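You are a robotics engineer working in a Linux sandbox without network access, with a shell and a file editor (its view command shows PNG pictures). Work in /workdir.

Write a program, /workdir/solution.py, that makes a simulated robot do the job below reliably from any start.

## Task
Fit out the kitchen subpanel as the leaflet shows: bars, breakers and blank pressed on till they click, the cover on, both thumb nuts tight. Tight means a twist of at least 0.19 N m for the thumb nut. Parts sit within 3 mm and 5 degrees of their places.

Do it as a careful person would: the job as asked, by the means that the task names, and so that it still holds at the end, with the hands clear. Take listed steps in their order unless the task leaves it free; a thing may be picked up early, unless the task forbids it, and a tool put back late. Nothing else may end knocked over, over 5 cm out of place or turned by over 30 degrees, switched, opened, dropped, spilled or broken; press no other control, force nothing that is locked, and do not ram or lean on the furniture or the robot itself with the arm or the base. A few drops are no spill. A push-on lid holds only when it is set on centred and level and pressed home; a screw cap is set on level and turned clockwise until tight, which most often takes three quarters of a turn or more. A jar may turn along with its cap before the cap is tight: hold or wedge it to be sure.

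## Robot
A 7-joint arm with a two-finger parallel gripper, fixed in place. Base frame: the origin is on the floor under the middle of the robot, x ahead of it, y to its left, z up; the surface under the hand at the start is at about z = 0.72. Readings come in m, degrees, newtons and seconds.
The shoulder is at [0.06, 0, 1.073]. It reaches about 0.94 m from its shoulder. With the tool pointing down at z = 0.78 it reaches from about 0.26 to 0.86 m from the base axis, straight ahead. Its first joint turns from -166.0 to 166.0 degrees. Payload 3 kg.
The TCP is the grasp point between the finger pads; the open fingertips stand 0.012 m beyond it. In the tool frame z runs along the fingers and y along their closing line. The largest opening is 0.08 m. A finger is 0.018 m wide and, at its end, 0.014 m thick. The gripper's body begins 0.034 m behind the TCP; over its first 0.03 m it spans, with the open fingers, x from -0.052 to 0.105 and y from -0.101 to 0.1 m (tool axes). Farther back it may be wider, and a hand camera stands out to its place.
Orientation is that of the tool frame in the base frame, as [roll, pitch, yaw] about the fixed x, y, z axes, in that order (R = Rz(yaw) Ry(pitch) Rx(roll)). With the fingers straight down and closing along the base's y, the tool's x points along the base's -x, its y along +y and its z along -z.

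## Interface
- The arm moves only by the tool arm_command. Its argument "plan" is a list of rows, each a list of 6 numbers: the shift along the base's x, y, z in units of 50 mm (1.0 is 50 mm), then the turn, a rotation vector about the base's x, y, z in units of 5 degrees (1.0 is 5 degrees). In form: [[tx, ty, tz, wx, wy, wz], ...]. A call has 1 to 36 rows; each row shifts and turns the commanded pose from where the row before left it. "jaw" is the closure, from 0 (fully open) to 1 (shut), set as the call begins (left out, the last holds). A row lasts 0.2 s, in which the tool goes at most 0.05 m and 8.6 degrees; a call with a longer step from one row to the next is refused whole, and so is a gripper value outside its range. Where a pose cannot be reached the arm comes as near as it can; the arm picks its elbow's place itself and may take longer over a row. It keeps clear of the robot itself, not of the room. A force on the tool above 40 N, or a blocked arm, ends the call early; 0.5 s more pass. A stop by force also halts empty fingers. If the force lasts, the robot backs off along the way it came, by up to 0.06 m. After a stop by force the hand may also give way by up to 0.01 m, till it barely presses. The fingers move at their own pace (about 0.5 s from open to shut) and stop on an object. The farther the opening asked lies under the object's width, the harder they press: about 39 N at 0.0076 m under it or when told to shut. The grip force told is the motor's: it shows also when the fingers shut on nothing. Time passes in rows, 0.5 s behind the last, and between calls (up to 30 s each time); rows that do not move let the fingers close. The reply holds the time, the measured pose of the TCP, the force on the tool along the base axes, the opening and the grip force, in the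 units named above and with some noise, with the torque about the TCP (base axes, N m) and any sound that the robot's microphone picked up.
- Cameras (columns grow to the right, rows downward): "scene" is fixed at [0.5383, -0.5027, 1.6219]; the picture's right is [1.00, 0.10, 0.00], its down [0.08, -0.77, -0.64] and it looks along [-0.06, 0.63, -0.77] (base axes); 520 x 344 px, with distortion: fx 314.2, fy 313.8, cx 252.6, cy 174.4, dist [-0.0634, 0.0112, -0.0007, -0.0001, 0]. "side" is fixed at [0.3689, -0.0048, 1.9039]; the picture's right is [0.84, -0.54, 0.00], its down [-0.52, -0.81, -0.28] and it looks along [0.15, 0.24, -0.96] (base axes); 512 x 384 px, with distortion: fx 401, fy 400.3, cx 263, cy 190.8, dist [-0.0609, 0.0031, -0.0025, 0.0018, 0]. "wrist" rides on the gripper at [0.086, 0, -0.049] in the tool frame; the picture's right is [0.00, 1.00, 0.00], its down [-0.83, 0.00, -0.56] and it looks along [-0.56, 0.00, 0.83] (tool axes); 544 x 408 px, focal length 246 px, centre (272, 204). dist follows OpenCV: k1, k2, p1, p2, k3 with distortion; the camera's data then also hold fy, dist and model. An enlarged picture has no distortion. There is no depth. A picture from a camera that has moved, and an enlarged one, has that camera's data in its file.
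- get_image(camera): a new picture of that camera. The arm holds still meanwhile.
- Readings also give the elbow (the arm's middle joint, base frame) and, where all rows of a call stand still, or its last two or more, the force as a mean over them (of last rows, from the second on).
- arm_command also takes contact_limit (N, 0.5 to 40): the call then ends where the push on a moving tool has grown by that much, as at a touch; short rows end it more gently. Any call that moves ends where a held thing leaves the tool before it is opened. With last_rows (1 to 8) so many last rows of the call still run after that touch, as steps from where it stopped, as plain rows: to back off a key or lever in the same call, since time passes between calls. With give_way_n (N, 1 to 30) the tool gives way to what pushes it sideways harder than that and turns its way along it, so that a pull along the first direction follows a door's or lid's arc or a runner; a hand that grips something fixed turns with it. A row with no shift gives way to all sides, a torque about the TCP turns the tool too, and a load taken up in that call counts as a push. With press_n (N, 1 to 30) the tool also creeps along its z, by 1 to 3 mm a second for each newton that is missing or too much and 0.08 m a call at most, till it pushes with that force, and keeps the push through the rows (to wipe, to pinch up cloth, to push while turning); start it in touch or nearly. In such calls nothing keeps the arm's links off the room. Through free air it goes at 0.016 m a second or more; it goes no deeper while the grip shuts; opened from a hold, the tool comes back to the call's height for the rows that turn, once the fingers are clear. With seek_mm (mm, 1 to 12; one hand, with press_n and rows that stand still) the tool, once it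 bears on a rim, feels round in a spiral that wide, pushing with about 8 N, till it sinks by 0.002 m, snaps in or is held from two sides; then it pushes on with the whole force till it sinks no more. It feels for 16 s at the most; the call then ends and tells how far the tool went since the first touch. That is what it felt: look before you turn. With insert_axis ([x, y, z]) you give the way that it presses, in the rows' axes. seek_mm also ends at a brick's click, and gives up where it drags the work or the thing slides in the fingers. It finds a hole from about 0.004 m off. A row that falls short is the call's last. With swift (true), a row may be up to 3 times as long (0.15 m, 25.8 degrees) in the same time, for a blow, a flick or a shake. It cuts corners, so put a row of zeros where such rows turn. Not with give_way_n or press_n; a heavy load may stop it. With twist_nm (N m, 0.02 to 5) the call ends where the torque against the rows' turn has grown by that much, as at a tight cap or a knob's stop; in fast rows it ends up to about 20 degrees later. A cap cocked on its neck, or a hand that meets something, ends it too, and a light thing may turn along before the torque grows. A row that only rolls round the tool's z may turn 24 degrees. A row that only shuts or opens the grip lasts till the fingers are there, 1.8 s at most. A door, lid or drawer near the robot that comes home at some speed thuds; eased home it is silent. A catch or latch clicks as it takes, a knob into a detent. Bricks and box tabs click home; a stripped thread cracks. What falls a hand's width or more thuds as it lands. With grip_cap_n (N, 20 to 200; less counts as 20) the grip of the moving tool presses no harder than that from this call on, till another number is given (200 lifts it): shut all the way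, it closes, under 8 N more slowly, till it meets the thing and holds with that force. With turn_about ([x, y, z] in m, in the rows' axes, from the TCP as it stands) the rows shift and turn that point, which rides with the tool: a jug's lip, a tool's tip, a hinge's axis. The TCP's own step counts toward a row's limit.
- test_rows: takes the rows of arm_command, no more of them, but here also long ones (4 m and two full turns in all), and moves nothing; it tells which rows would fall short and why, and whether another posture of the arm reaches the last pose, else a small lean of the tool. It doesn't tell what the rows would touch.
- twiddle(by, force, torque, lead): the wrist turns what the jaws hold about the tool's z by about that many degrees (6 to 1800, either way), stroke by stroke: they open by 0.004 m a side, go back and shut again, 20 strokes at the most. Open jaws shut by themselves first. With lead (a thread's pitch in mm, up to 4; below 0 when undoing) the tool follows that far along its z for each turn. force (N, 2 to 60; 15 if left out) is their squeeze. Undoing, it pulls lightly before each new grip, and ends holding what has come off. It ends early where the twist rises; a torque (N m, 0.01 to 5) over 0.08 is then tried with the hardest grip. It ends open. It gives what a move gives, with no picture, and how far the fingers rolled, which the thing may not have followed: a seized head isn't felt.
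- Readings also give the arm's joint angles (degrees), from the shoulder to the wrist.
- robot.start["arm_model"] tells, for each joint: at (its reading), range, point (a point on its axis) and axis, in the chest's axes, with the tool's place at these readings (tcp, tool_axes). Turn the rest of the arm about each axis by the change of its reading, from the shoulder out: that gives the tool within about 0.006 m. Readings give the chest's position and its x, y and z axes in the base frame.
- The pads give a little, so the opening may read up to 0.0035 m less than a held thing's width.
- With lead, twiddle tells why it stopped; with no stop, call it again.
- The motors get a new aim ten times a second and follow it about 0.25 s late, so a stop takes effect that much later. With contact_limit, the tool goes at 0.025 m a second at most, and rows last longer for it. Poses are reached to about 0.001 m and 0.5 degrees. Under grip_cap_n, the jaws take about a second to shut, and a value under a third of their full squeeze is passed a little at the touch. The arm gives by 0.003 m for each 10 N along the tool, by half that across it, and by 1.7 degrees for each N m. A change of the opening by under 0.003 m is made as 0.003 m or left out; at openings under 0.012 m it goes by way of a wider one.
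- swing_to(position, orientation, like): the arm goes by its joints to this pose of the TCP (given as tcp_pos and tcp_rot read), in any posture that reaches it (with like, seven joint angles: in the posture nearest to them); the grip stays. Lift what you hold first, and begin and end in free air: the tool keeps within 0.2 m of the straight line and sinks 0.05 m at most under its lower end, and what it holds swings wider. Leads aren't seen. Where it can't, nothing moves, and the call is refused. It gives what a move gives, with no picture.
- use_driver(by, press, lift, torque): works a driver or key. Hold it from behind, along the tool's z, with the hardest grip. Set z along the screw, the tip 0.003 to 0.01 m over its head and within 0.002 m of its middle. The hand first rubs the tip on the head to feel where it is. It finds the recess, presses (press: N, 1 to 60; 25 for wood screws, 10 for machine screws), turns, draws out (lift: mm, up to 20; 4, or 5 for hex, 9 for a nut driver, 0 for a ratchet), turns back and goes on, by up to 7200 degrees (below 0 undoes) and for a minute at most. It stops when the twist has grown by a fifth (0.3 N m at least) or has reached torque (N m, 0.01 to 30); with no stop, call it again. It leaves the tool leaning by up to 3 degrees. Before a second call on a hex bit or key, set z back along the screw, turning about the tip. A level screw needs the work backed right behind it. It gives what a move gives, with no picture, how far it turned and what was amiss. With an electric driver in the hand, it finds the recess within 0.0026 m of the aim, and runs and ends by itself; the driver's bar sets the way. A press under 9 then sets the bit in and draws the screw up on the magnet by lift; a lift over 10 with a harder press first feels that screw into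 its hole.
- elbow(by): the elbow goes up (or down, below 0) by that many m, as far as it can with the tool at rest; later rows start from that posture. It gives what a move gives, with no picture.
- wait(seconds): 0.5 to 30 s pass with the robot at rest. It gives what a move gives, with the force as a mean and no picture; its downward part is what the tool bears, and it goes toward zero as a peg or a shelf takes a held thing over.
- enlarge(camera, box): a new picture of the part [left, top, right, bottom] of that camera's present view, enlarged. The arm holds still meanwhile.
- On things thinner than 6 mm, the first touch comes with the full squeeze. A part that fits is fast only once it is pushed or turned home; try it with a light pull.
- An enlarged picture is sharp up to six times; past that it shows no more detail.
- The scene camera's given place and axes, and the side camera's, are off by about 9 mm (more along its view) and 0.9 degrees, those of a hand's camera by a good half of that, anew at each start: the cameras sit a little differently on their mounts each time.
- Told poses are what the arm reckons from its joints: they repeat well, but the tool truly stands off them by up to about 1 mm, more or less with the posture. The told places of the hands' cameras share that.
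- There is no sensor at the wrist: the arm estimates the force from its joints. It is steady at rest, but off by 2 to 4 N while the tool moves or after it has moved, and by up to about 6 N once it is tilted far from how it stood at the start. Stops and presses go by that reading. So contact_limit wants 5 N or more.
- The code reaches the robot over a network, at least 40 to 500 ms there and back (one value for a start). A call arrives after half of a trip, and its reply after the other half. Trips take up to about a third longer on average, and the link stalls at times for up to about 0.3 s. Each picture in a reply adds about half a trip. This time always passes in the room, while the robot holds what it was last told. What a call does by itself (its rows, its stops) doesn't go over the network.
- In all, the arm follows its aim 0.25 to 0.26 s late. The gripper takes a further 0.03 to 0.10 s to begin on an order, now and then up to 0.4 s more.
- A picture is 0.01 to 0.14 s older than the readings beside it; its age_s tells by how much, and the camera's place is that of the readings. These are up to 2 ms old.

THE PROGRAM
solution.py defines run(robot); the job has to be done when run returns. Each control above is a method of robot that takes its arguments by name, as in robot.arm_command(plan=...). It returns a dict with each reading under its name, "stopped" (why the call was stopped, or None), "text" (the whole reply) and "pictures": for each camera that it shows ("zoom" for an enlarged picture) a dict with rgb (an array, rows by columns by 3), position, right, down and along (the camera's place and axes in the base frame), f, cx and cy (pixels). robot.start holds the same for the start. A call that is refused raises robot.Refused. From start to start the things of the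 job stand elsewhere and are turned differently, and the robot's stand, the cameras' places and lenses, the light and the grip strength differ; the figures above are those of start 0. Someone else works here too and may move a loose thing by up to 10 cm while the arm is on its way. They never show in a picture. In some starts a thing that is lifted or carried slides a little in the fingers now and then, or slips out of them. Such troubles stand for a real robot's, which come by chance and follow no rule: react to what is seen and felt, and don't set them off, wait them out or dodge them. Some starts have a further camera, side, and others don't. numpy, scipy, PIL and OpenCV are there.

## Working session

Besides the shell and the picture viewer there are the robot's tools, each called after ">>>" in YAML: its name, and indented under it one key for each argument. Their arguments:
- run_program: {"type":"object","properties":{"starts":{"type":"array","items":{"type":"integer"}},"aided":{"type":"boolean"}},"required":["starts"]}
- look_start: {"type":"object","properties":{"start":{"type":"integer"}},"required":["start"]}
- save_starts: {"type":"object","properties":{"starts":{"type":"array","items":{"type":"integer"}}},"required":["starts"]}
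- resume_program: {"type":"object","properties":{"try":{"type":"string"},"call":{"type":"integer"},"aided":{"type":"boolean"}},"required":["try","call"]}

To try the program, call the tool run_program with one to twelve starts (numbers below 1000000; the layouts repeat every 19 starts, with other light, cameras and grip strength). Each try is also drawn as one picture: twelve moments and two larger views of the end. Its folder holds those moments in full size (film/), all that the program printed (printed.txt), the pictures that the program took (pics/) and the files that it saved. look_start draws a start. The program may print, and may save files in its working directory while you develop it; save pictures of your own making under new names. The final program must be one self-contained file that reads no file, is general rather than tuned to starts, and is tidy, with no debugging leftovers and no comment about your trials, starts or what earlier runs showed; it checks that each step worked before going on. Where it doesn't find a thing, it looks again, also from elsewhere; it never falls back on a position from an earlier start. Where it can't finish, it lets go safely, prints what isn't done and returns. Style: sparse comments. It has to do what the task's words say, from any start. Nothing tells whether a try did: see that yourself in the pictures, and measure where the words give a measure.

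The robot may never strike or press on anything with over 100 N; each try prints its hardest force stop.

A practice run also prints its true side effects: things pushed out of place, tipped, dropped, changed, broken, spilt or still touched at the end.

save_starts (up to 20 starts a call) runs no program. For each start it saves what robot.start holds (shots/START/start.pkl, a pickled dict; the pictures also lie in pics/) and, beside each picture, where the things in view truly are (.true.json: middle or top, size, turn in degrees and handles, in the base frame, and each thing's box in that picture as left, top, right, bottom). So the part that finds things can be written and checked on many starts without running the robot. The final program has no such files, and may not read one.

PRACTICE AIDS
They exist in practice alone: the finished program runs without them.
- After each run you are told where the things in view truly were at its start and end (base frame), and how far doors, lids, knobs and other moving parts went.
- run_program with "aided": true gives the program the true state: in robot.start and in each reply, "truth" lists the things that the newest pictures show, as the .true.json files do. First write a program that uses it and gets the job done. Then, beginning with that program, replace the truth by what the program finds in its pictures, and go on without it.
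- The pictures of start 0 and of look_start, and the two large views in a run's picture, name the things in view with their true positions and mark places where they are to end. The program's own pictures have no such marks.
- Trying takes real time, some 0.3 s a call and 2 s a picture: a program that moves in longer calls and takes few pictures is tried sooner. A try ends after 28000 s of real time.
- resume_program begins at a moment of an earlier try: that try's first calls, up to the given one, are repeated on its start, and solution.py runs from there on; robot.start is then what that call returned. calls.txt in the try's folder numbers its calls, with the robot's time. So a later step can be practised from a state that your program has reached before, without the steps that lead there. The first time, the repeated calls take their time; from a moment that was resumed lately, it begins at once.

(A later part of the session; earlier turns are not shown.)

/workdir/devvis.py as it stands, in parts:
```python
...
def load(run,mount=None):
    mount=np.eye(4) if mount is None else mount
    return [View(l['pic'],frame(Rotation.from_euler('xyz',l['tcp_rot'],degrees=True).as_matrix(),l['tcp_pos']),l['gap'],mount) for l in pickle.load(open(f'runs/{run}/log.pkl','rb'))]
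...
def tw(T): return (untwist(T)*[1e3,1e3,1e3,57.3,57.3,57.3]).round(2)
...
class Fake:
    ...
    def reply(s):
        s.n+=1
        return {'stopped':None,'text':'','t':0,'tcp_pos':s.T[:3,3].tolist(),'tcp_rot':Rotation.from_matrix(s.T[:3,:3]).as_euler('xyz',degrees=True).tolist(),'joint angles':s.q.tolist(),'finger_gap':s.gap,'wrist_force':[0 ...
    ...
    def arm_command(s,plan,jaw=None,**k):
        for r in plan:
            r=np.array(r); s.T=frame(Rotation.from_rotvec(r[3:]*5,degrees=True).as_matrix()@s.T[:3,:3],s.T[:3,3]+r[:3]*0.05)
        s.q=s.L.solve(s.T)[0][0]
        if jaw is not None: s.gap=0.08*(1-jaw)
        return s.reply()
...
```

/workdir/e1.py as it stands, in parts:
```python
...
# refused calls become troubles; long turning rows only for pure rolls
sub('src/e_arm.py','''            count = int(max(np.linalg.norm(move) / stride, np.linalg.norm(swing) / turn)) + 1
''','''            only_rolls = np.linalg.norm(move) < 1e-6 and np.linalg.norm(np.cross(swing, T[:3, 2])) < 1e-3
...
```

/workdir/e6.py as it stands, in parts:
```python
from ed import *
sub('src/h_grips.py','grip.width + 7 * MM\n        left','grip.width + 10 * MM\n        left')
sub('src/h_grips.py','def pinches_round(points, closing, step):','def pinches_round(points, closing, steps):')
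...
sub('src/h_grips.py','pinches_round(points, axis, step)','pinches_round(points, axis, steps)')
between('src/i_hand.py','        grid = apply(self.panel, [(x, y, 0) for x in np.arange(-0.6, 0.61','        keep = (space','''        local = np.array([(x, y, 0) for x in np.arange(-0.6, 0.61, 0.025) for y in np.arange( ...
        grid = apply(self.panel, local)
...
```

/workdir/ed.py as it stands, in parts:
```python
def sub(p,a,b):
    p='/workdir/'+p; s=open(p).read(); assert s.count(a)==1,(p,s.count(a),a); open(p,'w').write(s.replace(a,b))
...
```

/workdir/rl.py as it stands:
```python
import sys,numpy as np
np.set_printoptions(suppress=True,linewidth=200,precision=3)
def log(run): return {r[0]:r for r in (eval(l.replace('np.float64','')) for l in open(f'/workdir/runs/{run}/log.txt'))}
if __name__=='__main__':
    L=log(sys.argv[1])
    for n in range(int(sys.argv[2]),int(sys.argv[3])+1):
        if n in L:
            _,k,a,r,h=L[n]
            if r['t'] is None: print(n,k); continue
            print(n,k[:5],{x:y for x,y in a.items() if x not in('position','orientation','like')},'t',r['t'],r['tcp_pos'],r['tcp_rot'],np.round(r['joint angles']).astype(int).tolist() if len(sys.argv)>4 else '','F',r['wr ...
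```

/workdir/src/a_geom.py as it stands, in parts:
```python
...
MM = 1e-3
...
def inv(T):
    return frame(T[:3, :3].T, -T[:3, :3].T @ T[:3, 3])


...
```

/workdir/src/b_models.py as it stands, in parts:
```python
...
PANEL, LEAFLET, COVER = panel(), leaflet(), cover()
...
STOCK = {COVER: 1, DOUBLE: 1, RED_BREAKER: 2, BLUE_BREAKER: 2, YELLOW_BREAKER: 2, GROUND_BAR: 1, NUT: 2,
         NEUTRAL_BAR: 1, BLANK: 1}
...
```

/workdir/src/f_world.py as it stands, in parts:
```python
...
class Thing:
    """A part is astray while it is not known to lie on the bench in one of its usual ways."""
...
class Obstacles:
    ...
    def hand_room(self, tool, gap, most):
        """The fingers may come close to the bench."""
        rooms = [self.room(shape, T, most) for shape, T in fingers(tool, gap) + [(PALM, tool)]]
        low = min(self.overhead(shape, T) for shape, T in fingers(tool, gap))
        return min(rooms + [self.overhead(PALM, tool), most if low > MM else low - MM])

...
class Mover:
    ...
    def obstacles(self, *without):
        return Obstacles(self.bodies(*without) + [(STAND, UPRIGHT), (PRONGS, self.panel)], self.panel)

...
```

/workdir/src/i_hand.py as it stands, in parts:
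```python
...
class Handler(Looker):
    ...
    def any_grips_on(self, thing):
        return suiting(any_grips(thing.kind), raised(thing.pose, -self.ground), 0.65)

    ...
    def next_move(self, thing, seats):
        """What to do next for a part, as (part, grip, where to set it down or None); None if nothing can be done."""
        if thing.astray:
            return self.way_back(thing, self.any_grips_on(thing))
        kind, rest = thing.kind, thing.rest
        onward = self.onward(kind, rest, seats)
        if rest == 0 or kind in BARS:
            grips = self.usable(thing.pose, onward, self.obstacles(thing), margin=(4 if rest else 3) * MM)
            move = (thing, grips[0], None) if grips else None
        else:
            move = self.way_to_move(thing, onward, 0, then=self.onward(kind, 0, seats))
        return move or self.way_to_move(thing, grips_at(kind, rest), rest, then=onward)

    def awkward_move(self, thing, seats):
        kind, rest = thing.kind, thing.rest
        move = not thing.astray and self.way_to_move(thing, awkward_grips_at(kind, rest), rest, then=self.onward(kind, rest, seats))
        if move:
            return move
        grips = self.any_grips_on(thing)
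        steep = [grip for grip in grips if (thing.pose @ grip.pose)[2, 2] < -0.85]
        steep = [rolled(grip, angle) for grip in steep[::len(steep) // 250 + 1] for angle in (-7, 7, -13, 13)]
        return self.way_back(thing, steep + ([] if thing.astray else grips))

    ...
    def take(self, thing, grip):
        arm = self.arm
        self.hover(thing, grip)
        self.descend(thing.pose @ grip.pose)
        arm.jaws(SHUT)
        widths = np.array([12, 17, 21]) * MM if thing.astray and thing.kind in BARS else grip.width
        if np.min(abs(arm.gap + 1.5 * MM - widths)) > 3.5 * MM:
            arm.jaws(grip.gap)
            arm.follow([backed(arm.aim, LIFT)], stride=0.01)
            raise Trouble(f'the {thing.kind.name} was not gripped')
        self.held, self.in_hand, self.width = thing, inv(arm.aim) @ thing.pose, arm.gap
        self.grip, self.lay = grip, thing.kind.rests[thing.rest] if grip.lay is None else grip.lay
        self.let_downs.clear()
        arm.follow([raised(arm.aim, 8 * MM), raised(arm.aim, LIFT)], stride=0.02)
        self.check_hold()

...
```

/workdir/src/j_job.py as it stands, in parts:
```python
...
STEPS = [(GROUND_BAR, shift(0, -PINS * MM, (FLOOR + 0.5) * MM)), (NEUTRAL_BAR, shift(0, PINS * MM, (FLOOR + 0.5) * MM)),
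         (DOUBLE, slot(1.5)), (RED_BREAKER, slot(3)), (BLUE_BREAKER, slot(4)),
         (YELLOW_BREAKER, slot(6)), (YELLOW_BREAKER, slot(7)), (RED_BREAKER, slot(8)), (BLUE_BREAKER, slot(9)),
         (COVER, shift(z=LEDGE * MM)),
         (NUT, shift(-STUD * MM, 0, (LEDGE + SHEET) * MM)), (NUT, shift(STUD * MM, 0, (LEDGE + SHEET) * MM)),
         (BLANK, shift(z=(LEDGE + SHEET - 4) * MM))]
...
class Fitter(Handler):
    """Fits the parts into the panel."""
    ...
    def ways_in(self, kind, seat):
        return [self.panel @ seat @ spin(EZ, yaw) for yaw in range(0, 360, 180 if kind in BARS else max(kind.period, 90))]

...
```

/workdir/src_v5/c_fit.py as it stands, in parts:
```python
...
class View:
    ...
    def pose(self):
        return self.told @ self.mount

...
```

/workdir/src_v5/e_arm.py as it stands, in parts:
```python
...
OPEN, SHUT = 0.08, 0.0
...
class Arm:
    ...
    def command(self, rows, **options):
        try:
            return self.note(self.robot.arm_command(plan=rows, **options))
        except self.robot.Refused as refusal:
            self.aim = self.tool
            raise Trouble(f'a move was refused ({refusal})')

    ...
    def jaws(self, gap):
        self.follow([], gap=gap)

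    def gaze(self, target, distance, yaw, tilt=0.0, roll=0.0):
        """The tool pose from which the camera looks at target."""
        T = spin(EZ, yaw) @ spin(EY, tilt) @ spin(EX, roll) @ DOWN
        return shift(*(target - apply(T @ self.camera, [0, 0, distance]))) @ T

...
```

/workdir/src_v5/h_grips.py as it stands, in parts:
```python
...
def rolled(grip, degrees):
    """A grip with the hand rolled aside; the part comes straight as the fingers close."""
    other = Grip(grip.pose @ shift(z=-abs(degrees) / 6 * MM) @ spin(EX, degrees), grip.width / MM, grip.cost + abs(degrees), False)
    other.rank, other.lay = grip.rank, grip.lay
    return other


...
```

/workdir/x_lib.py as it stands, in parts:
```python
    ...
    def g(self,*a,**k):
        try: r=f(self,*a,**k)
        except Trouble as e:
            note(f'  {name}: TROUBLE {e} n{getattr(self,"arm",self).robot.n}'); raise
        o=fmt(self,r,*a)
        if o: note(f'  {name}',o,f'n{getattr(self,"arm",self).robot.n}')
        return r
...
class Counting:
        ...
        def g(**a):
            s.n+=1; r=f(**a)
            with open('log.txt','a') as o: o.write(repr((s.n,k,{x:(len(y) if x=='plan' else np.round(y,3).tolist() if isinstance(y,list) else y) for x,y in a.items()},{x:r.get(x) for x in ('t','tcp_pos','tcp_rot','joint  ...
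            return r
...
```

>>> run_program:
  starts: [2,3,5,6,9,17]

```text
start 2: the program ran to its end; ended at 606 s after 320 calls; force stops 0; side effects: none; picture: runs/035_start2/film.png
truly, at the start (base frame, m): subpanel cover middle [0.599, -0.238, 0.737], turned 52.0 degrees; neutral bar middle [0.635, 0.335, 0.728], turned 158.0 degrees; ground bar middle [0.457, 0.679, 0.728], turned 113.0 degrees; double breaker middle [0.612, 0.403, 0.745], turned 110.0 degrees; red breaker middle [0.346, 0.3, 0.732], turned -175.0 degrees; blue breaker middle [0.487, 0.473, 0.732], turned 179.0 degrees; yellow breaker middle [0.368, 0.541, 0.732], turned 38.0 degrees; yellow breaker middle [0.336, 0.166, 0.732], turned 84.0 degrees; red breaker middle [0.621, 0.514, 0.732], turned -18.0 degrees; blue breaker middle [0.35, 0.434, 0.732], turned -76.0 degrees; thumb nut middle [0.489, 0.373, 0.728], turned -180.0 degrees; thumb nut middle [0.685, 0.235, 0.728], turned 105.0 degrees; filler blank middle [0.606, 0.639, 0.732], turned 143.0 degrees
truly, at the end (base frame, m): subpanel cover middle [0.599, -0.238, 0.737], turned 52.0 degrees; neutral bar middle [0.592, 0.15, 0.746], turned -90.0 degrees; ground bar middle [0.448, 0.15, 0.746], turned -90.0 degrees; double breaker middle [0.612, 0.403, 0.745], turned 110.0 degrees; red breaker middle [0.346, 0.3, 0.732], turned -175.0 degrees; blue breaker middle [0.487, 0.473, 0.732], turned 179.0 degrees; yellow breaker middle [0.368, 0.541, 0.732], turned 38.0 degrees; yellow breaker middle [0.336, 0.166, 0.732], turned 84.0 degrees; red breaker middle [0.621, 0.514, 0.732], turned -18.0 degrees; blue breaker middle [0.35, 0.434, 0.732], turned -76.0 degrees; thumb nut middle [0.489,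 0.373, 0.728], turned -180.0 degrees; thumb nut middle [0.685, 0.235, 0.728], turned 105.0 degrees; filler blank middle [0.606, 0.639, 0.732], turned 143.0 degrees; subpanel leaflet middle [0.84, 0.207, 0.853], turned -97.0 degrees
Trouble: the ground bar slipped out.
Trouble: the ground bar is not where it was.
Trouble: the ground bar is not where it was.
Trouble: the neutral bar slipped out.
The subpanel is fitted out.

start 3: the program ran to its end; ended at 489 s after 287 calls; force stops 0; side effects: none; picture: runs/035_start3/film.png
truly, at the start (base frame, m): subpanel cover middle [0.158, -0.606, 0.737], turned 53.0 degrees; neutral bar middle [0.556, 0.013, 0.728], turned -86.0 degrees; ground bar middle [0.683, -0.074, 0.728], turned -23.0 degrees; double breaker middle [0.673, -0.361, 0.745], turned -117.0 degrees; red breaker middle [0.411, -0.132, 0.754], turned 136.0 degrees; blue breaker middle [0.647, 0.142, 0.732], turned 107.0 degrees; yellow breaker middle [0.554, -0.218, 0.754], turned 35.0 degrees; yellow breaker middle [0.879, -0.138, 0.732], turned -91.0 degrees; red breaker middle [0.581, -0.115, 0.732], turned -1.0 degrees; blue breaker middle [0.779, 0.038, 0.732], turned 116.0 degrees; thumb nut middle [0.465, -0.009, 0.728], turned -49.0 degrees; thumb nut middle [0.198, -0.282, 0.728], turned 151.0 degrees; filler blank middle [0.625, -0.283, 0.732], turned 56.0 degrees
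truly, at the end (base frame, m): subpanel cover middle [0.158, -0.606, 0.737], turned 53.0 degrees; neutral bar middle [0.454, -0.383, 0.746], turned 45.0 degrees; ground bar middle [0.352, -0.281, 0.746], turned -135.0 degrees; double breaker middle [0.673, -0.361, 0.745], turned -117.0 degrees; red breaker middle [0.411, -0.132, 0.754], turned 136.0 degrees; blue breaker middle [0.647, 0.142, 0.732], turned 107.0 degrees; yellow breaker middle [0.554, -0.218, 0.754], turned 35.0 degrees; yellow breaker middle [0.879, -0.138, 0.732], turned -91.0 degrees; red breaker middle [0.581, -0.115, 0.732], turned -1.0 degrees; blue breaker middle [0.779, 0.038, 0.732], turned 116.0 degrees; thumb nut middle [0.465, -0.009, 0.728], turned -49.0 degrees; thumb nut middle [0.198, -0.282, 0.728], turned 151.0 degrees; filler blank middle [0.625, -0.283, 0.732], turned 56.0 degrees
Trouble: the ground bar slipped out.
Trouble: the neutral bar slipped out.
The subpanel is fitted out.

start 5: the program ran to its end; ended at 1040 s after 622 calls; force stops 2, the hardest at 62 N; side effects: none; picture: runs/035_start5/film.png
truly, at the start (base frame, m): subpanel cover middle [0.781, 0.167, 0.737], turned 137.0 degrees; neutral bar middle [-0.001, 0.564, 0.728], turned -63.0 degrees; ground bar middle [-0.022, 0.49, 0.728], turned -45.0 degrees; double breaker middle [0.152, 0.738, 0.745], turned -76.0 degrees; red breaker middle [0.276, 0.606, 0.732], turned -32.0 degrees; blue breaker middle [0.198, 0.272, 0.732], turned -56.0 degrees; yellow breaker middle [0.225, 0.508, 0.732], turned -90.0 degrees; yellow breaker middle [0.114, 0.439, 0.732], turned -56.0 degrees; red breaker middle [0.083, 0.62, 0.732], turned 133.0 degrees; blue breaker middle [0.337,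 0.791, 0.732], turned 53.0 degrees; thumb nut middle [0.347, 0.194, 0.728], turned -26.0 degrees; thumb nut middle [0.205, 0.389, 0.728], turned 162.0 degrees; filler blank middle [0.481, 0.518, 0.732], turned 119.0 degrees
truly, at the end (base frame, m): subpanel cover middle [0.781, 0.167, 0.737], turned 137.0 degrees; neutral bar middle [0.454, 0.383, 0.746], turned -45.0 degrees; ground bar middle [0.352, 0.281, 0.746], turned 135.0 degrees; double breaker middle [0.152, 0.738, 0.745], turned -76.0 degrees; red breaker middle [0.276, 0.606, 0.732], turned -32.0 degrees; blue breaker middle [0.198, 0.272, 0.732], turned -56.0 degrees; yellow breaker middle [0.225, 0.508, 0.732], turned -90.0 degrees; yellow breaker middle [0.114, 0.439, 0.732], turned -56.0 degrees; red breaker middle [0.083, 0.62, 0.732], turned 133.0 degrees; blue breaker middle [0.337, 0.791, 0.732], turned 53.0 degrees; thumb nut middle [0.347, 0.194, 0.728], turned -26.0 degrees; thumb nut middle [0.205, 0.389, 0.728], turned 162.0 degrees; filler blank middle [0.481, 0.518, 0.732], turned 119.0 degrees
Trouble: the ground bar slipped out.
Trouble: the ground bar was not gripped.
Trouble: the ground bar is not where it was.
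Trouble: the neutral bar slipped out.
Trouble: the arm did not arrive (the held thing left the tool; the commanded pose is now the measured one).
Trouble: the arm did not arrive (the held thing left the tool; the commanded pose is now the measured one).
The subpanel is fitted out.

start 6: the program ran to its end; ended at 489 s after 279 calls; force stops 0; side effects: none; picture: runs/035_start6/film.png
truly, at the start (base frame, m): subpanel cover middle [0.883, 0.058, 0.737], turned 81.0 degrees; neutral bar middle [0.218, 0.635, 0.728], turned -127.0 degrees; ground bar middle [0.26, 0.54, 0.728], turned 99.0 degrees; double breaker middle [0.421, 0.539, 0.745], turned 178.0 degrees; red breaker middle [0.593, 0.471, 0.732], turned 30.0 degrees; blue breaker middle [0.385, 0.66, 0.732], turned -157.0 degrees; yellow breaker middle [0.199, 0.4, 0.732], turned 59.0 degrees; yellow breaker middle [0.39, 0.387, 0.754], turned -52.0 degrees; red breaker middle [0.115, 0.544, 0.732], turned 30.0 degrees; blue breaker middle [0.293, 0.333, 0.732], turned 177.0 degrees; thumb nut middle [0.413, 0.159, 0.728], turned -144.0 degrees; thumb nut middle [0.361, 0.434, 0.728], turned -122.0 degrees; filler blank middle [0.418, 0.795, 0.732], turned 139.0 degrees
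truly, at the end (base frame, m): subpanel cover middle [0.883, 0.058, 0.737], turned 81.0 degrees; neutral bar middle [0.595, 0.312, 0.746], turned 135.0 degrees; ground bar middle [0.494, 0.211, 0.746], turned 135.0 degrees; double breaker middle [0.421, 0.539, 0.745], turned 178.0 degrees; red breaker middle [0.593, 0.471, 0.732], turned 30.0 degrees; blue breaker middle [0.385, 0.66, 0.732], turned -157.0 degrees; yellow breaker middle [0.199, 0.4, 0.732], turned 59.0 degrees; yellow breaker middle [0.39, 0.387, 0.754], turned -52.0 degrees; red breaker middle [0.115, 0.544, 0.732], turned 30.0 degrees; blue breaker middle [0.293, 0.333, 0.732], turned 177.0 degrees; thumb nut middle [0.413, 0.159, 0.728], turned -144.0 degrees; thumb nut middle [0.361, 0.434, 0.728], turned -122.0 degrees; filler blank middle [0.418, 0.795, 0.732], turned 139.0 degrees
Trouble: the ground bar slipped out.
Trouble: the neutral bar slipped out.
The subpanel is fitted out.

start 9: the program ran to its end; ended at 581 s after 292 calls; force stops 0; side effects: none; picture: runs/035_start9/film.png
truly, at the start (base frame, m): subpanel cover middle [0.909, 0.026, 0.737], turned 122.0 degrees; neutral bar middle [0.233, 0.43, 0.728], turned -41.0 degrees; ground bar middle [0.307, 0.49, 0.728], turned 71.0 degrees; double breaker middle [0.554, 0.524, 0.745], turned -57.0 degrees; red breaker middle [0.306, 0.635, 0.732], turned -143.0 degrees; blue breaker middle [0.534, 0.684, 0.732], turned 144.0 degrees; yellow breaker middle [0.398, 0.355, 0.732], turned -162.0 degrees; yellow breaker middle [0.461, 0.443, 0.732], turned -101.0 degrees; red breaker middle [0.417, 0.576, 0.732], turned -20.0 degrees; blue breaker middle [0.317, 0.388, 0.754], turned -41.0 degrees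; thumb nut middle [0.562, 0.113, 0.728], turned 138.0 degrees; thumb nut middle [0.43, 0.209, 0.728], turned 118.0 degrees; filler blank middle [0.389, 0.715, 0.732], turned 136.0 degrees
truly, at the end (base frame, m): subpanel cover middle [0.909, 0.026, 0.737], turned 122.0 degrees; neutral bar middle [0.666, 0.312, 0.746], turned 135.0 degrees; ground bar middle [0.564, 0.211, 0.746], turned -45.0 degrees; double breaker middle [0.554, 0.524, 0.745], turned -57.0 degrees; red breaker middle [0.306, 0.635, 0.732], turned -143.0 degrees; blue breaker middle [0.534, 0.684, 0.732], turned 144.0 degrees; yellow breaker middle [0.398, 0.355, 0.732], turned -162.0 degrees; yellow breaker middle [0.461, 0.443, 0.732], turned -101.0 degrees; red breaker middle [0.417, 0.576, 0.732], turned -20.0 degrees; blue breaker middle [0.317, 0.388, 0.754], turned -41.0 degrees; thumb nut middle [0.562, 0.113, 0.728], turned 138.0 degrees; thumb nut middle [0.43, 0.209, 0.728], turned 118.0 degrees; filler blank middle [0.389, 0.715, 0.732], turned 136.0 degrees
Trouble: the ground bar slipped out.
Trouble: the neutral bar slipped out.
The subpanel is fitted out.

start 17: the program ran to its end; ended at 577 s after 268 calls; force stops 0; side effects: none; picture: runs/035_start17/film.png
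truly, at the start (base frame, m): subpanel cover middle [0.494, -0.428, 0.737], turned 78.0 degrees; neutral bar middle [0.404, 0.213, 0.728], turned 62.0 degrees; ground bar middle [0.539, 0.44, 0.728], turned 108.0 degrees; double breaker middle [0.845, 0.147, 0.745], turned 5.0 degrees; red breaker middle [0.393, 0.347, 0.732], turned -40.0 degrees; blue breaker middle [0.716, 0.141, 0.732], turned 169.0 degrees; yellow breaker middle [0.383, 0.461, 0.732], turned -100.0 degrees; yellow breaker middle [0.638, 0.159, 0.732], turned -102.0 degrees; red breaker middle [0.636, 0.327, 0.732], turned 147.0 degrees; blue breaker middle [0.36, 0.061, 0.732], turned 3.0 degrees; thumb nut middle [0.368, -0.109, 0.728], turned 64.0 degrees; thumb nut middle [0.335, 0.166, 0.728], turned -101.0 degrees; filler blank middle [0.526, 0.178, 0.732], turned -134.0 degrees
truly, at the end (base frame, m): subpanel cover middle [0.494, -0.428, 0.737], turned 78.0 degrees; neutral bar middle [0.404, 0.213, 0.728], turned 62.0 degrees; ground bar middle [0.625, 0.481, 0.728], turned -142.0 degrees; double breaker middle [0.845, 0.147, 0.745], turned 5.0 degrees; red breaker middle [0.393, 0.347, 0.732], turned -40.0 degrees; blue breaker middle [0.716, 0.141, 0.732], turned 169.0 degrees; yellow breaker middle [0.383, 0.461, 0.732], turned -100.0 degrees; yellow breaker middle [0.638, 0.159, 0.732], turned -102.0 degrees; red breaker middle [0.636, 0.327, 0.732], turned 147.0 degrees; blue breaker middle [0.36, 0.061, 0.732], turned 3.0 degrees; thumb nut middle [0.368, -0.109, 0.728], turned 64.0 degrees; thumb nut middle [0.335, 0.166, 0.728], turned -101.0 degrees; filler blank middle [0.526, 0.178, 0.732], turned -134.0 degrees
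Trouble: the ground bar slipped out.
Trouble: the ground bar cannot be got at.
Trouble: the ground bar cannot be got at.
Trouble: the ground bar cannot be got at.
Trouble: the ground bar cannot be got at.
Trouble: the ground bar cannot be got at.
Trouble: the ground bar cannot be got at.
Trouble: the ground bar slipped out.
Giving up: the ground bar slipped out. Not fitted: ground bar, neutral bar.
```

```bash
cd /workdir; grep -v "^  route\|^stock" runs/035_start5/trace.txt | cut -c1-170; echo; grep -v "^  route\|^stock" runs/035_start17/trace.txt | cut -c1-170; grep -n "force" runs/035_start5/log.txt | grep -i "stopped': '[^N]" | grep -v contact | cut -c1-420 | head
```

```text
  survey 10 views n57
checkpoint 0 57
ground bar
  inspect True gro [-411. -189.] rest1 n62
  roll done n72
  inspect True gro [-411. -178.] rest0 n75
  take tilt 0 w 11.6 gap 11.1 grip 43.3 F -2.4 n82
  set_down tilt 0 ag 0.00 inhand [-0. -0. -0.  0.  0.  0.] n90
  inspect True gro [-575.   -5.] rest0 n96
  take tilt 0 w 11.6 gap 11.1 grip 43.3 F -1.6 n103
INJECT ground bar high [0. 0. 0.] n107
  !! the ground bar slipped out n110
  forget gro [  0. -13.] rest0 n110
  examine True gro [  0. -11.] rest0 z 29 up [-0.01  0.03  1.  ] astray True cpu 17 n135
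  way_back rank 0 cost 12 w 12 n135
  take: TROUBLE the ground bar was not gripped n144
  !! the ground bar was not gripped n144
  examine True gro [63. -5.] rest0 z 29 up [0. 0. 1.] astray True cpu 16 n166
  inspect True gro [63. -5.] rest0 n166
  way_back rank 0 cost 13 w 12 n166
  take tilt 0 w 11.6 gap 11.1 grip 42.8 F -2.1 n174
  set_down tilt 0 ag 0.00 inhand [0. 0. 0. 0. 0. 0.] n182
  examine True gro [511. -86.] rest0 z 15 up [-0.01 -0.51  0.86] astray True cpu 7 n188
  inspect True gro [511. -86.] rest0 n188
  way_back rank 0 cost 13 w 12 n188
  take: TROUBLE the ground bar is not where it was n191
  !! the ground bar is not where it was n191
  examine True gro [525. -81.] rest0 z 10 up [0. 0. 1.] astray False cpu 4 n198
  inspect True gro [525. -81.] rest0 n198
  inspect True gro [525. -80.] rest0 n201
  take tilt 0 w 11.6 gap 11.1 grip 43.0 F -1.4 n208
  sight hand 0.90 [-0.3  0.2  0.7  0.  -0.6  0.1] panel 0.67 [ 0.3 -0.3  0. ] n213
  sight hand 0.92 [-0.4  0.3  0.9  0.  -0.9 -0.1] panel 0.80 [ 0.1  0.1 -0. ] n215
  lower_to touch 2.0 n217
  press 12 z 759.6 F 9.4 snaps 1 pops 0 n218
checkpoint 1 221
neutral bar
  inspect True neu [-449. -122.] rest1 n225
  roll done n235
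  inspect True neu [-444. -109.] rest0 n238
  take tilt 0 w 11.6 gap 11.1 grip 42.9 F -2.6 n245
INJECT neutral bar off [-38. -41.  20.] n247
  !! the neutral bar slipped out n250
  forget neu [-38.  32.] rest0 n250
  examine False neu [ 65. 270.] rest0 z 10 up [ 0. -0.  1.] astray True cpu 0 n261
  forget neu [ 65. 270.] rest0 n261
  inspect False neu [ 65. 270.] rest0 n261
  examine False neu [218. 193.] rest1 z 7 up [ 0.    0.99 -0.17] astray True cpu 0 n271
  forget neu [218. 193.] rest1 n271
  inspect False neu [218. 193.] rest1 n271
  examine True neu [-45.  60.] rest1 z 24 up [-0.   -0.08 -1.  ] astray True cpu 6 n296
  way_back rank 1 cost 129 w 16 n296
  take tilt 4 w 15.5 gap 20.9 grip 0.1 F 0.1 n305
  set_down tilt 41 ag 0.92 inhand [-0.6 -2.6  3.6  1.  -0.1 -0. ] n314
  examine False neu [375. -80.] rest1 z 44 up [ 0.    0.65 -0.76] astray True cpu 0 n320
  forget neu [375. -80.] rest1 n320
  inspect False neu [375. -80.] rest1 n320
  examine False neu [379. 280.] rest1 z 7 up [ 0.    0.99 -0.17] astray True cpu 2 n328
  forget neu [379. 280.] rest1 n328
  inspect False neu [379. 280.] rest1 n328
  examine False neu [121. 217.] rest1 z 7 up [-0.    0.99 -0.17] astray True cpu 0 n336
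  forget neu [121. 217.] rest1 n336
  inspect False neu [121. 217.] rest1 n336
  examine True neu [-45.  59.] rest1 z 24 up [-0.   -0.08 -1.  ] astray True cpu 6 n361
  way_back rank 1 cost 129 w 16 n361
  take tilt 4 w 15.5 gap 17.5 grip 0.0 F -1.2 n370
  set_down tilt 41 ag 0.92 inhand [-1.3 -2.2  3.3  0.9 -0.2 -0. ] n379
  examine False neu [375. -80.] rest1 z 44 up [ 0.    0.65 -0.76] astray True cpu 0 n385
  forget neu [375. -80.] rest1 n385
  inspect False neu [375. -80.] rest1 n385
  examine False neu [418. 323.] rest1 z 7 up [-0.    0.99 -0.17] astray True cpu 6 n394
  forget neu [418. 323.] rest1 n394
  inspect False neu [418. 323.] rest1 n394
  examine False neu [394. -12.] rest1 z 7 up [-0.    0.99 -0.17] astray True cpu 0 n402
  forget neu [394. -12.] rest1 n402
  inspect False neu [394. -12.] rest1 n402
  examine False neu [ 253. -215.] rest0 z 10 up [-0.  0.  1.] astray True cpu 0 n411
  forget neu [ 253. -215.] rest0 n411
  inspect False neu [ 253. -215.] rest0 n411
  examine False neu [336.  28.] rest0 z 10 up [-0.  0.  1.] astray True cpu 0 n420
  forget neu [336.  28.] rest0 n420
  inspect False neu [336.  28.] rest0 n420
  examine False neu [ 114. -223.] rest0 z 10 up [-0. -0.  1.] astray True cpu 21 n429
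  forget neu [ 114. -223.] rest0 n429
  inspect False neu [ 114. -223.] rest0 n429
  examine False neu [406.  27.] rest0 z 10 up [ 0. -0.  1.] astray True cpu 0 n439
  forget neu [406.  27.] rest0 n439
  inspect False neu [406.  27.] rest0 n439
  examine False neu [ 556. -181.] rest1 z 7 up [-0.    0.99 -0.17] astray True cpu 10 n447
  forget neu [ 556. -181.] rest1 n447
  inspect False neu [ 556. -181.] rest1 n447
  examine True neu [-45.  57.] rest1 z 24 up [-0.   -0.07 -1.  ] astray True cpu 7 n472
  way_back rank 1 cost 130 w 16 n472
  take tilt 4 w 15.5 gap 15.0 grip 42.7 F -1.4 n480
  set_down: TROUBLE the arm did not arrive (the held thing left the tool; the commanded pose is now the measured one) n482
  !! the arm did not arrive (the held thing left the tool; the commanded pose is now the measured one) n482
  forget neu [135.  51.] rest1 n482
  examine True neu [ 98. -51.] rest1 z 33 up [ 0.22  0.98 -0.04] astray True cpu 7 n507
  way_back rank 1 cost 73 w 21 n507
  take tilt 13 w 20.7 gap 20.2 grip 42.8 F -0.8 n515
  set_down tilt 0 ag 0.92 inhand [ 0. -0.  0.  0.  0. -0.] n523
  examine True neu [476. -81.] rest1 z 7 up [ 0.    0.99 -0.17] astray False cpu 5 n529
  inspect True neu [476. -81.] rest1 n529
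  inspect True neu [476. -81.] rest1 n532
  roll done n542
  inspect True neu [470. -68.] rest0 n545
  take tilt 0 w 11.6 gap 11.1 grip 43.0 F -2.3 n552
  lower_to: TROUBLE the arm did not arrive (the held thing left the tool; the commanded pose is now the measured one) n554
  !! the arm did not arrive (the held thing left the tool; the commanded pose is now the measured one) n554
  forget neu [386. -20.] rest0 n554
  examine False neu [-24. 274.] rest1 z 8 up [-0.    0.99 -0.17] astray True cpu 0 n567
  forget neu [-24. 274.] rest1 n567
  inspect False neu [-24. 274.] rest1 n567
  examine False neu [213. 156.] rest1 z 7 up [-0.    0.99 -0.17] astray True cpu 0 n577
  forget neu [213. 156.] rest1 n577
  inspect False neu [213. 156.] rest1 n577
  examine True neu [398. -20.] rest1 z 10 up [ 0.    0.91 -0.41] astray True cpu 12 n585
  inspect True neu [398. -20.] rest1 n585
  way_back NONE n585
  way_back NONE n585
  shove [ 0.0545 -0.0075  0.    ] n592
  examine True neu [443.   8.] rest0 z 10 up [0. 0. 1.] astray False cpu 12 n598
  inspect True neu [443.   8.] rest0 n598
  inspect True neu [443.   9.] rest0 n601
  take tilt 0 w 11.6 gap 11.1 grip 42.9 F -1.0 n608
  sight hand 0.86 [ 0.9  0.2  0.6  0.1 -0.2  0.2] panel 0.73 [ 0.1 -0.4  0.1] n612
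  sight hand 0.86 [ 0.6  0.3  0.9  0.3 -0.5  0.2] panel 0.73 [-0.  -0.2  0. ] n614
  lower_to touch 2.4 n616
  press 12 z 759.8 F 10.35 snaps 2 pops 0 n617
checkpoint 2 620
cpu 276 MB 248

  survey 10 views n58
checkpoint 0 58
ground bar
  inspect True gro [-489.   19.] rest1 n64
  roll done n74
  inspect True gro [-486.    6.] rest0 n80
  take tilt 0 w 11.6 gap 11.3 grip 31.6 F -0.2 n87
INJECT ground bar off [34. 49. 20.] n89
  !! the ground bar slipped out n92
  forget gro [34. 36.] rest0 n92
  examine True gro [ 14. -74.] rest1 z 24 up [-0.    0.97  0.26] astray True cpu 9 n117
  way_back NONE n117
  way_back NONE n117
  !! the ground bar cannot be got at n117
  examine True gro [  4. -70.] rest0 z 24 up [ 0.   -0.97  0.26] astray True cpu 17 n139
  inspect True gro [  4. -70.] rest0 n139
  way_back NONE n139
  way_back NONE n139
  !! the ground bar cannot be got at n139
  examine True gro [  4. -70.] rest0 z 24 up [ 0.   -0.97  0.25] astray True cpu 16 n161
  inspect True gro [  4. -70.] rest0 n161
  way_back NONE n161
  way_back NONE n161
  !! the ground bar cannot be got at n161
  examine True gro [ 14. -75.] rest1 z 24 up [-0.    0.97  0.24] astray True cpu 9 n183
  inspect True gro [ 14. -75.] rest1 n183
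  way_back NONE n183
  way_back NONE n183
  !! the ground bar cannot be got at n183
  examine True gro [  4. -70.] rest0 z 24 up [-0.   -0.96  0.28] astray True cpu 16 n205
  inspect True gro [  4. -70.] rest0 n205
  way_back NONE n205
  way_back NONE n205
  !! the ground bar cannot be got at n205
  examine True gro [  4. -70.] rest0 z 24 up [ 0.   -0.97  0.24] astray True cpu 17 n227
  inspect True gro [  4. -70.] rest0 n227
  way_back NONE n227
  way_back NONE n227
  !! the ground bar cannot be got at n227
  examine True gro [  4. -71.] rest0 z 24 up [ 0.01 -0.98  0.21] astray True cpu 16 n249
  inspect True gro [  4. -71.] rest0 n249
  way_back NONE n249
  way_back rank 2 cost 159 w 21 n249
  take tilt 1 w 20.7 gap 20.3 grip 32.3 F 0.5 n259
  set_down: TROUBLE the ground bar slipped out n265
  !! the ground bar slipped out n265
  forget gro [-524.   96.] rest0 n265
cpu 163 MB 225
304:(304, 'arm_command', {'plan': 3, 'jaw': 1.0}, {'t': 504.1, 'tcp_pos': [0.4116, 0.4023, 0.7623], 'tcp_rot': [-176.4, 0.0, -37.1], 'joint angles': [46.8, 31.0, 1.7, 130.4, -2.3, 15.0, -92.5], 'wrist_force': [-1.8, -0.3, 2.8], 'wrist_torque': [-0.22, 0.0, -0.13], 'finger_gap': 0.0211, 'stopped': 'stopped in row 1: the force on the tool passed its limit at 59 N (the readings are from after the stop); the commanded po
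369:(369, 'arm_command', {'plan': 3, 'jaw': 1.0}, {'t': 598.6, 'tcp_pos': [0.4118, 0.4018, 0.7622], 'tcp_rot': [-176.4, -0.2, -37.9], 'joint angles': [47.8, 31.0, 0.8, 130.5, -1.4, 14.9, -92.3], 'wrist_force': [1.9, 0.2, 0.7], 'wrist_torque': [-0.15, 0.07, -0.02], 'finger_gap': 0.0175, 'stopped': 'stopped in row 1: the force on the tool passed its limit at 62 N (the readings are from after the stop); the commanded po
482:(482, 'swing_to', {'position': [0.568, 0.216, 0.876], 'orientation': [162.261, 2.705, -82.785], 'like': [18.126, 24.603, 3.212, 112.97, 6.296, 59.242, -80.417]}, {'t': 803.3, 'tcp_pos': [0.5404, 0.2655, 0.8757], 'tcp_rot': [168.1, 2.5, -72.1], 'joint angles': [25.9, 21.5, 2.3, 118.5, 4.5, 51.3, -83.3], 'wrist_force': [4.1, -8.9, -2.2], 'wrist_torque': [0.49, 0.38, -0.21], 'finger_gap': 0.0, 'stopped': 'the held t
554:(554, 'swing_to', {'position': [0.579, 0.187, 0.858], 'orientation': [179.841, -0.08, -122.324], 'like': [20.1, 19.845, -0.25, 127.047, 0.293, 33.256, -38.059]}, {'t': 912.4, 'tcp_pos': [0.6616, 0.0449, 0.8535], 'tcp_rot': [-179.8, -0.1, -172.4], 'joint angles': [4.1, 27.1, 0.2, 115.6, -0.5, 37.3, -2.9], 'wrist_force': [0.4, 0.7, -0.3], 'wrist_torque': [-0.19, -0.06, -0.08], 'finger_gap': 0.0, 'stopped': 'the hel
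```

```bash
cd /workdir && python3 rl.py 035_start5 300 306 | cut -c1-220; sed -n '303,306p' runs/035_start5/calls.txt | cut -c1-200; cat > solution.py <<'E'
def run(robot):
    def show(r): print({k: r.get(k) for k in ('t','tcp_pos','tcp_rot','wrist_force','finger_gap','grip_force','stopped')}, [l[:160] for l in r['text'].split('\n') if not l.startswith(('mean','t:','tcp_','wrist_','finger_','grip_','joint','elbow','chest'))])
    show(robot.start)
    show(robot.arm_command(plan=[[0.0]*6]*8, jaw=1.0, grip_cap_n=20, give_way_n=7))
    show(robot.arm_command(plan=[[0.0]*6]*3, jaw=1.0, grip_cap_n=200))
    show(robot.arm_command(plan=[[0,0,0.2,0,0,0]]*4))
E
```

```text
300 get_image
301 arm_c {'plan': 1} t 499.8 [0.4103, 0.4011, 0.8089] [-175.4, 0.2, -37.0]  F [-0.5, 0.3, -0.2] Mz 0.09 gap 0.0257  
302 arm_c {'plan': 2, 'contact_limit': 9} t 502.5 [0.4126, 0.404, 0.7627] [-175.4, 0.1, -37.0]  F [-0.4, -1.5, 3.0] Mz -0.05 gap 0.0257 stopped in row 2: the force on the tool changed by as much as was aske 
303 arm_c {'plan': 1, 'contact_limit': 14} t 503.3 [0.4128, 0.4043, 0.7626] [-175.6, 0.0, -37.0]  F [-1.8, -5.6, 8.6] Mz -0.06 gap 0.0263  
304 arm_c {'plan': 3, 'jaw': 1.0} t 504.1 [0.4116, 0.4023, 0.7623] [-176.4, 0.0, -37.1]  F [-1.8, -0.3, 2.8] Mz -0.13 gap 0.0211 stopped in row 1: the force on the tool passed its limit at 59 N (the  
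305 arm_c {'plan': 4} t 505.4 [0.4116, 0.4027, 0.8171] [-176.3, 0.0, -37.0]  F [0.8, 1.1, 0.1] Mz -0.02 gap 0.0209  
306 arm_c {'plan': 3} t 506.7 [0.4116, 0.4025, 0.8922] [-176.4, 0.0, -37.1]  F [-1.4, 0.1, -1.2] Mz -0.08 gap 0.0209  
303 503.3 s arm_command
304 504.1 s arm_command
305 505.4 s arm_command
306 506.7 s arm_command
```

>>> resume_program:
  try: "035_start5"
  call: 303

```text
start 5: the program ran to its end; ended at 509 s after 3 calls; force stops 0; side effects: sub neutral is still touched; picture: runs/036_start5/film.png
truly, at the start (base frame, m): subpanel cover middle [0.781, 0.167, 0.737], turned 137.0 degrees; neutral bar middle [-0.001, 0.564, 0.728], turned -63.0 degrees; ground bar middle [-0.022, 0.49, 0.728], turned -45.0 degrees; double breaker middle [0.152, 0.738, 0.745], turned -76.0 degrees; red breaker middle [0.276, 0.606, 0.732], turned -32.0 degrees; blue breaker middle [0.198, 0.272, 0.732], turned -56.0 degrees; yellow breaker middle [0.225, 0.508, 0.732], turned -90.0 degrees; yellow breaker middle [0.114, 0.439, 0.732], turned -56.0 degrees; red breaker middle [0.083, 0.62, 0.732], turned 133.0 degrees; blue breaker middle [0.337, 0.791, 0.732], turned 53.0 degrees; thumb nut middle [0.347, 0.194, 0.728], turned -26.0 degrees; thumb nut middle [0.205, 0.389, 0.728], turned 162.0 degrees; filler blank middle [0.481, 0.518, 0.732], turned 119.0 degrees
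truly, at the end (base frame, m): subpanel cover middle [0.781, 0.167, 0.737], turned 137.0 degrees; neutral bar middle [0.413, 0.405, 0.784], turned -37.0 degrees; ground bar middle [0.352, 0.281, 0.746], turned 135.0 degrees; double breaker middle [0.152, 0.738, 0.745], turned -76.0 degrees; red breaker middle [0.276, 0.606, 0.732], turned -32.0 degrees; blue breaker middle [0.198, 0.272, 0.732], turned -56.0 degrees; yellow breaker middle [0.225, 0.508, 0.732], turned -90.0 degrees; yellow breaker middle [0.114, 0.439, 0.732], turned -56.0 degrees; red breaker middle [0.083, 0.62, 0.732], turned 133.0 degrees; blue breaker middle [0.337, 0.791, 0.732], turned 53.0 degrees; thumb nut middle [0.347, 0.194, 0.728], turned -26.0 degrees; thumb nut middle [0.205, 0.389, 0.728], turned 162.0 degrees; filler blank middle [0.481, 0.518, 0.732], turned 119.0 degrees; subpanel leaflet middle [0.632, 0.631, 0.853], turned -44.0 degrees
{'t': 503.3, 'tcp_pos': [0.4128, 0.4045, 0.7625], 'tcp_rot': [-175.6, 0.0, -37.0], 'wrist_force': [-1.8, -5.6, 8.6], 'finger_gap': 0.0263, 'grip_force': 2.5, 'stopped': None} []
{'t': 506.2, 'tcp_pos': [0.4119, 0.4047, 0.7625], 'tcp_rot': [-175.7, -0.2, -37.1], 'wrist_force': [-0.3, -0.9, 2.4], 'finger_gap': 0.0153, 'grip_force': 16.4, 'stopped': None} []
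{'t': 507.4, 'tcp_pos': [0.4118, 0.4046, 0.7626], 'tcp_rot': [-175.4, -0.1, -37.1], 'wrist_force': [0.0, 1.1, 2.2], 'finger_gap': 0.015, 'grip_force': 42.7, 'stopped': None} []
{'t': 508.7, 'tcp_pos': [0.4122, 0.4039, 0.8005], 'tcp_rot': [-175.5, -0.1, -37.1], 'wrist_force': [0.1, 0.3, -1.9], 'finger_gap': 0.015, 'grip_force': 43.0, 'stopped': None} []
```

```bash
cd /workdir && python3 - <<'E'
from ed import *
sub('src/e_arm.py',"""    def gaze(self""","""    def pinch_softly(self):
        \"\"\"Lets the hand centre itself on a thing that may be jammed, before the jaws shut fully.\"\"\"
        self.command([[0.0] * 6] * 8, jaw=1.0, grip_cap_n=20, give_way_n=8)
        self.aim = self.tool
        self.command([[0.0] * 6], grip_cap_n=200)

    def gaze(self""")
sub('src/i_hand.py',"""        arm.jaws(SHUT)
        widths =""","""        if thing.astray:
            arm.pinch_softly()
        arm.jaws(SHUT)
        widths =""")
sub('src/i_hand.py',"if np.min(abs(arm.gap + 1.5 * MM - widths)) > 3.5 * MM:","if np.min(abs(arm.gap + 1.5 * MM - widths)) > 3.5 * MM or arm.reply['grip_force'] < 10:")
E
cat t_c3.py | head -30; cat > t_box.py <<'E'
exec(open('/workdir/replay.py').read())
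import sys
KINDS={k.name:k for k in list(STOCK)+[LEAFLET]}
def exworld(run,n):
    D=pickle.load(open(f'runs/{run}/ex_{n}.pkl','rb')); j=Fitter(Fake(int(run.split('start')[1]))); j.panel=D['panel']; j.arm.mount[:]=D['mount']
    for name,T,f in D['things']: j.things.append(Thing(KINDS[name],T)); j.things[-1].fitted=f
    t=Thing(KINDS[D['kind']],D['pose'],True); j.things.append(t); return j,t
if __name__=='__main__':
    for n in (117,139,249):
        j,t=exworld('035_start17',n); print(tw(inv(j.panel)@t.pose))
        G=j.any_grips_on(t); ob=j.obstacles(t); print(len(G),'grips')
        R=[(ob.hand_room(t.pose@g.pose,g.gap,.012)*1e3,ob.hand_room(t.pose@g.pose,g.width+.005,.012)*1e3,g.width*1e3,g.cost,((inv(j.panel)@t.pose@g.pose)[2,3])*1e3,np.degrees(np.arccos(-(t.pose@g.pose)[2,2]))) for g in G]
        print(np.array(sorted(R,reverse=True)[:6]).round(1))
        steep=[g for g in G if (t.pose@g.pose)[2,2]<-.85]; S=[rolled(g,a) for g in steep for a in (-7,7,-13,13,-20,20)]
        R=[(ob.hand_room(t.pose@g.pose,g.gap,.012)*1e3,ob.hand_room(t.pose@g.pose,g.width+.005,.012)*1e3,g.width*1e3,g.cost,((inv(j.panel)@t.pose@g.pose)[2,3])*1e3,np.degrees(np.arccos(-(t.pose@g.pose)[2,2]))) for g in S]
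        print(len(steep)); print(np.array(sorted(R,reverse=True)[:6]).round(1))
E
python3 t_box.py; python3 showe.py 1 0.6 035_start17:117,139 2>&1 | tail -1
```

```text
exec(open('/workdir/t_ex.py').read().split("if __name__")[0])
def ckworld(run,tag,s):
    L=pickle.load(open(f'runs/{run}/ck_{tag}.pkl','rb')); j=Fitter(Fake(s)); j.panel=L['panel']; j.things=[]
    for n,T,f in L['things']: j.things.append(Thing(KINDS[n],T)); j.things[-1].fitted=f
    return j
def wh(j,x): return f"{x.kind.name[:3]}{(apply(inv(j.panel),x.centre)[:2]*1e3).round().astype(int)}r{x.rest}"
if __name__=='__main__':
    j=ckworld('032_start13',6,13); t=j.loose(YELLOW_BREAKER)[0]; ob=j.obstacles(t)
    print([wh(j,x) for x in j.things if not x.fitted], heading((inv(j.panel)@t.pose)[:,1]), np.linalg.norm(t.centre[:2]))
    for nm,G in (('grips',grips_at(t.kind,t.rest)),('awk',awkward_grips_at(t.kind,t.rest)),('any',suiting(any_grips(t.kind),raised(t.pose,-j.ground),.65))):
        print(nm,len(G),'reach',j.linkage.solve([t.pose@g.pose for g in G])[1].sum(),'usable',len(j.usable(t.pose,G,ob,50)),len(j.usable(t.pose,G,ob,50,MM)),'bare',len(j.usable(t.pose,G,j.obstacles(*j.things),50)))
    for x in j.things:
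        if x.kind in STOCK and not x.fitted and x is not t and np.linalg.norm(x.centre-t.centre)<.2:
            o=j.obstacles(x); print(wh(j,x),[len(j.usable(x.pose,G,o,50)) for G in (grips_at(x.kind,x.rest),awkward_grips_at(x.kind,x.rest))],'frees',[len(j.usable(t.pose,G,j.obstacles(t,x),50)) for G in (grips_at(t.kind,t.rest),awkward_grips_at(t.kind,t.rest))])
[ 10.52 -83.72  21.37  18.52  98.62 128.51]
1024 grips
[[-4.1 -4.1 20.7 83.7 33.9 17.9]
 [-4.1 -4.9 20.7 83.1 35.7 15. ]
 [-4.1 -4.9 20.7 83.1 35.7 15. ]
 [-4.1 -4.1 20.7 83.7 33.9 17.9]
 [-4.2 -4.2 20.7 83.8 33.8 15. ]
 [-4.2 -4.2 20.7 83.8 33.8 15. ]]
850
[[  1.5   1.5  20.7 109.2  39.5  10.8]
 [  1.4   2.8  20.7 110.6  40.8  10.8]
 [  1.4   2.8  20.7 110.6  40.8  10.8]
 [  1.2   4.5  20.7 119.4  42.7   5. ]
 [  1.2   4.5  20.7 119.4  42.7   5. ]
 [  1.    1.   20.7 106.2  38.9  10.8]]
[  0.23 -79.81  21.5  -74.15  13.97 -18.21]
1032 grips
[[ -3.8  -3.6  20.7 146.8  34.6  17.9]
 [ -3.8  -3.6  20.7 146.8  34.6  17.9]
 [ -4.7  -3.5  20.7 149.2  36.5  17.9]
 [ -4.7  -3.5  20.7 149.2  36.5  17.9]
 [ -5.   -5.   20.7 146.2  35.9  17.9]
 [ -5.   -5.   20.7 146.2  35.9  17.9]]
852
[[  5.    5.9  20.7 179.4  42.8   5.1]
 [  5.    5.9  20.7 179.4  42.8   5.1]
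 [  4.    4.   20.7 169.2  40.9   5.1]
 [  4.    4.   20.7 169.2  40.9   5.1]
 [  3.3   3.3  20.7 170.6  41.   10.8]
 [  3.3   4.1  20.7 174.8  42.3  10.8]]
[  0.04 -80.05  22.16 -76.78  14.31 -18.47]
1083 grips
[[ -4.3  -4.3  20.7 157.   39.8  12.3]
 [ -4.3  -4.3  20.7 157.   39.8  12.3]
 [ -4.4  -6.   20.7 143.7  34.6  15.6]
 [ -4.4  -6.   20.7 143.7  34.6  15.6]
 [ -4.5  -4.5  20.7 154.1  39.2  15.6]
 [ -4.5  -4.5  20.7 154.1  39.2  15.6]]
886
[[  4.9   4.9  20.7 179.4  43.    7.7]
 [  4.9   4.9  20.7 179.4  43.    7.7]
 [  3.8   4.6  20.7 177.   43.    7.7]
 [  3.8   4.6  20.7 177.   43.    7.7]
 [  3.2   3.2  20.7 174.8  42.5  12.6]
 [  3.2   3.2  20.7 174.8  42.5  12.6]]
```

View /workdir/v/a.png

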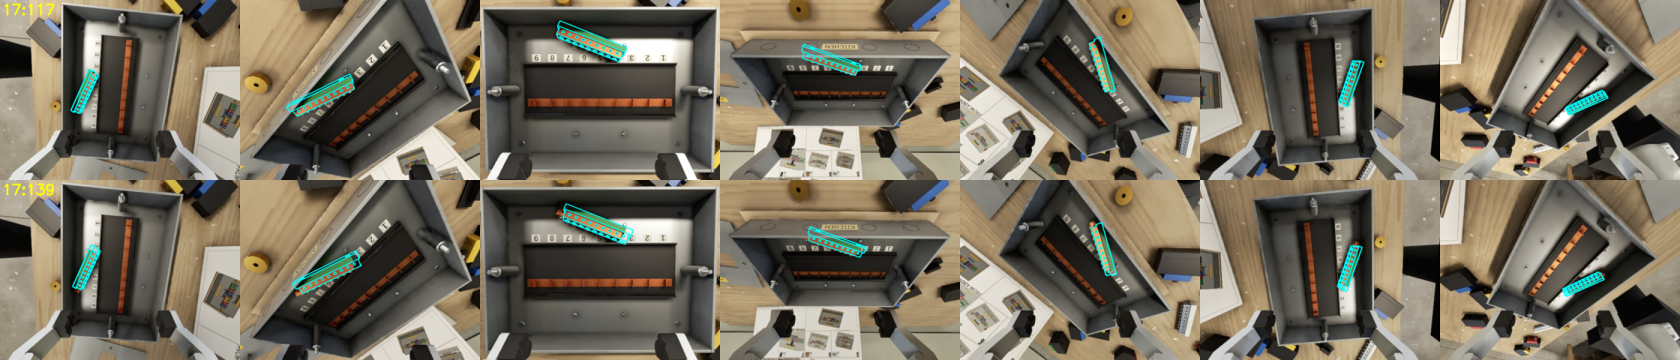

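```bash
cd /workdir && python3 - <<'E'
from ed import *
sub('src/i_hand.py',"steep[::len(steep) // 250 + 1] for angle in (-7, 7, -13, 13)]","steep[::2 * (len(steep) // 1200) + 1] for angle in (-7, 7, -13, 13, -19, 19)]")
sub('src/h_grips.py',"    other.rank, other.lay = grip.rank, grip.lay\n","    other.rank, other.lay, other.gap = grip.rank, grip.lay, grip.width + 8 * MM\n")
E
cat > t_box2.py <<'E'
exec(open('/workdir/t_box.py').read().split("if __name__")[0])
for n in (117,139,249):
    j,t=exworld('035_start17',n); t0=time.process_time(); m=j.awkward_move(t,j.ways_in(*STEPS[0]))
    print(n,m and (m[1].rank,round(m[1].cost),round(((inv(j.panel)@t.pose@m[1].pose)[2,3])*1e3,1)),round(time.process_time()-t0,1))
E
python3 t_box2.py
```

```text
117 None 7.2
139 (np.int64(2), 159, np.float64(37.8)) 2.6
249 (np.int64(2), 156, np.float64(38.0)) 2.8
```

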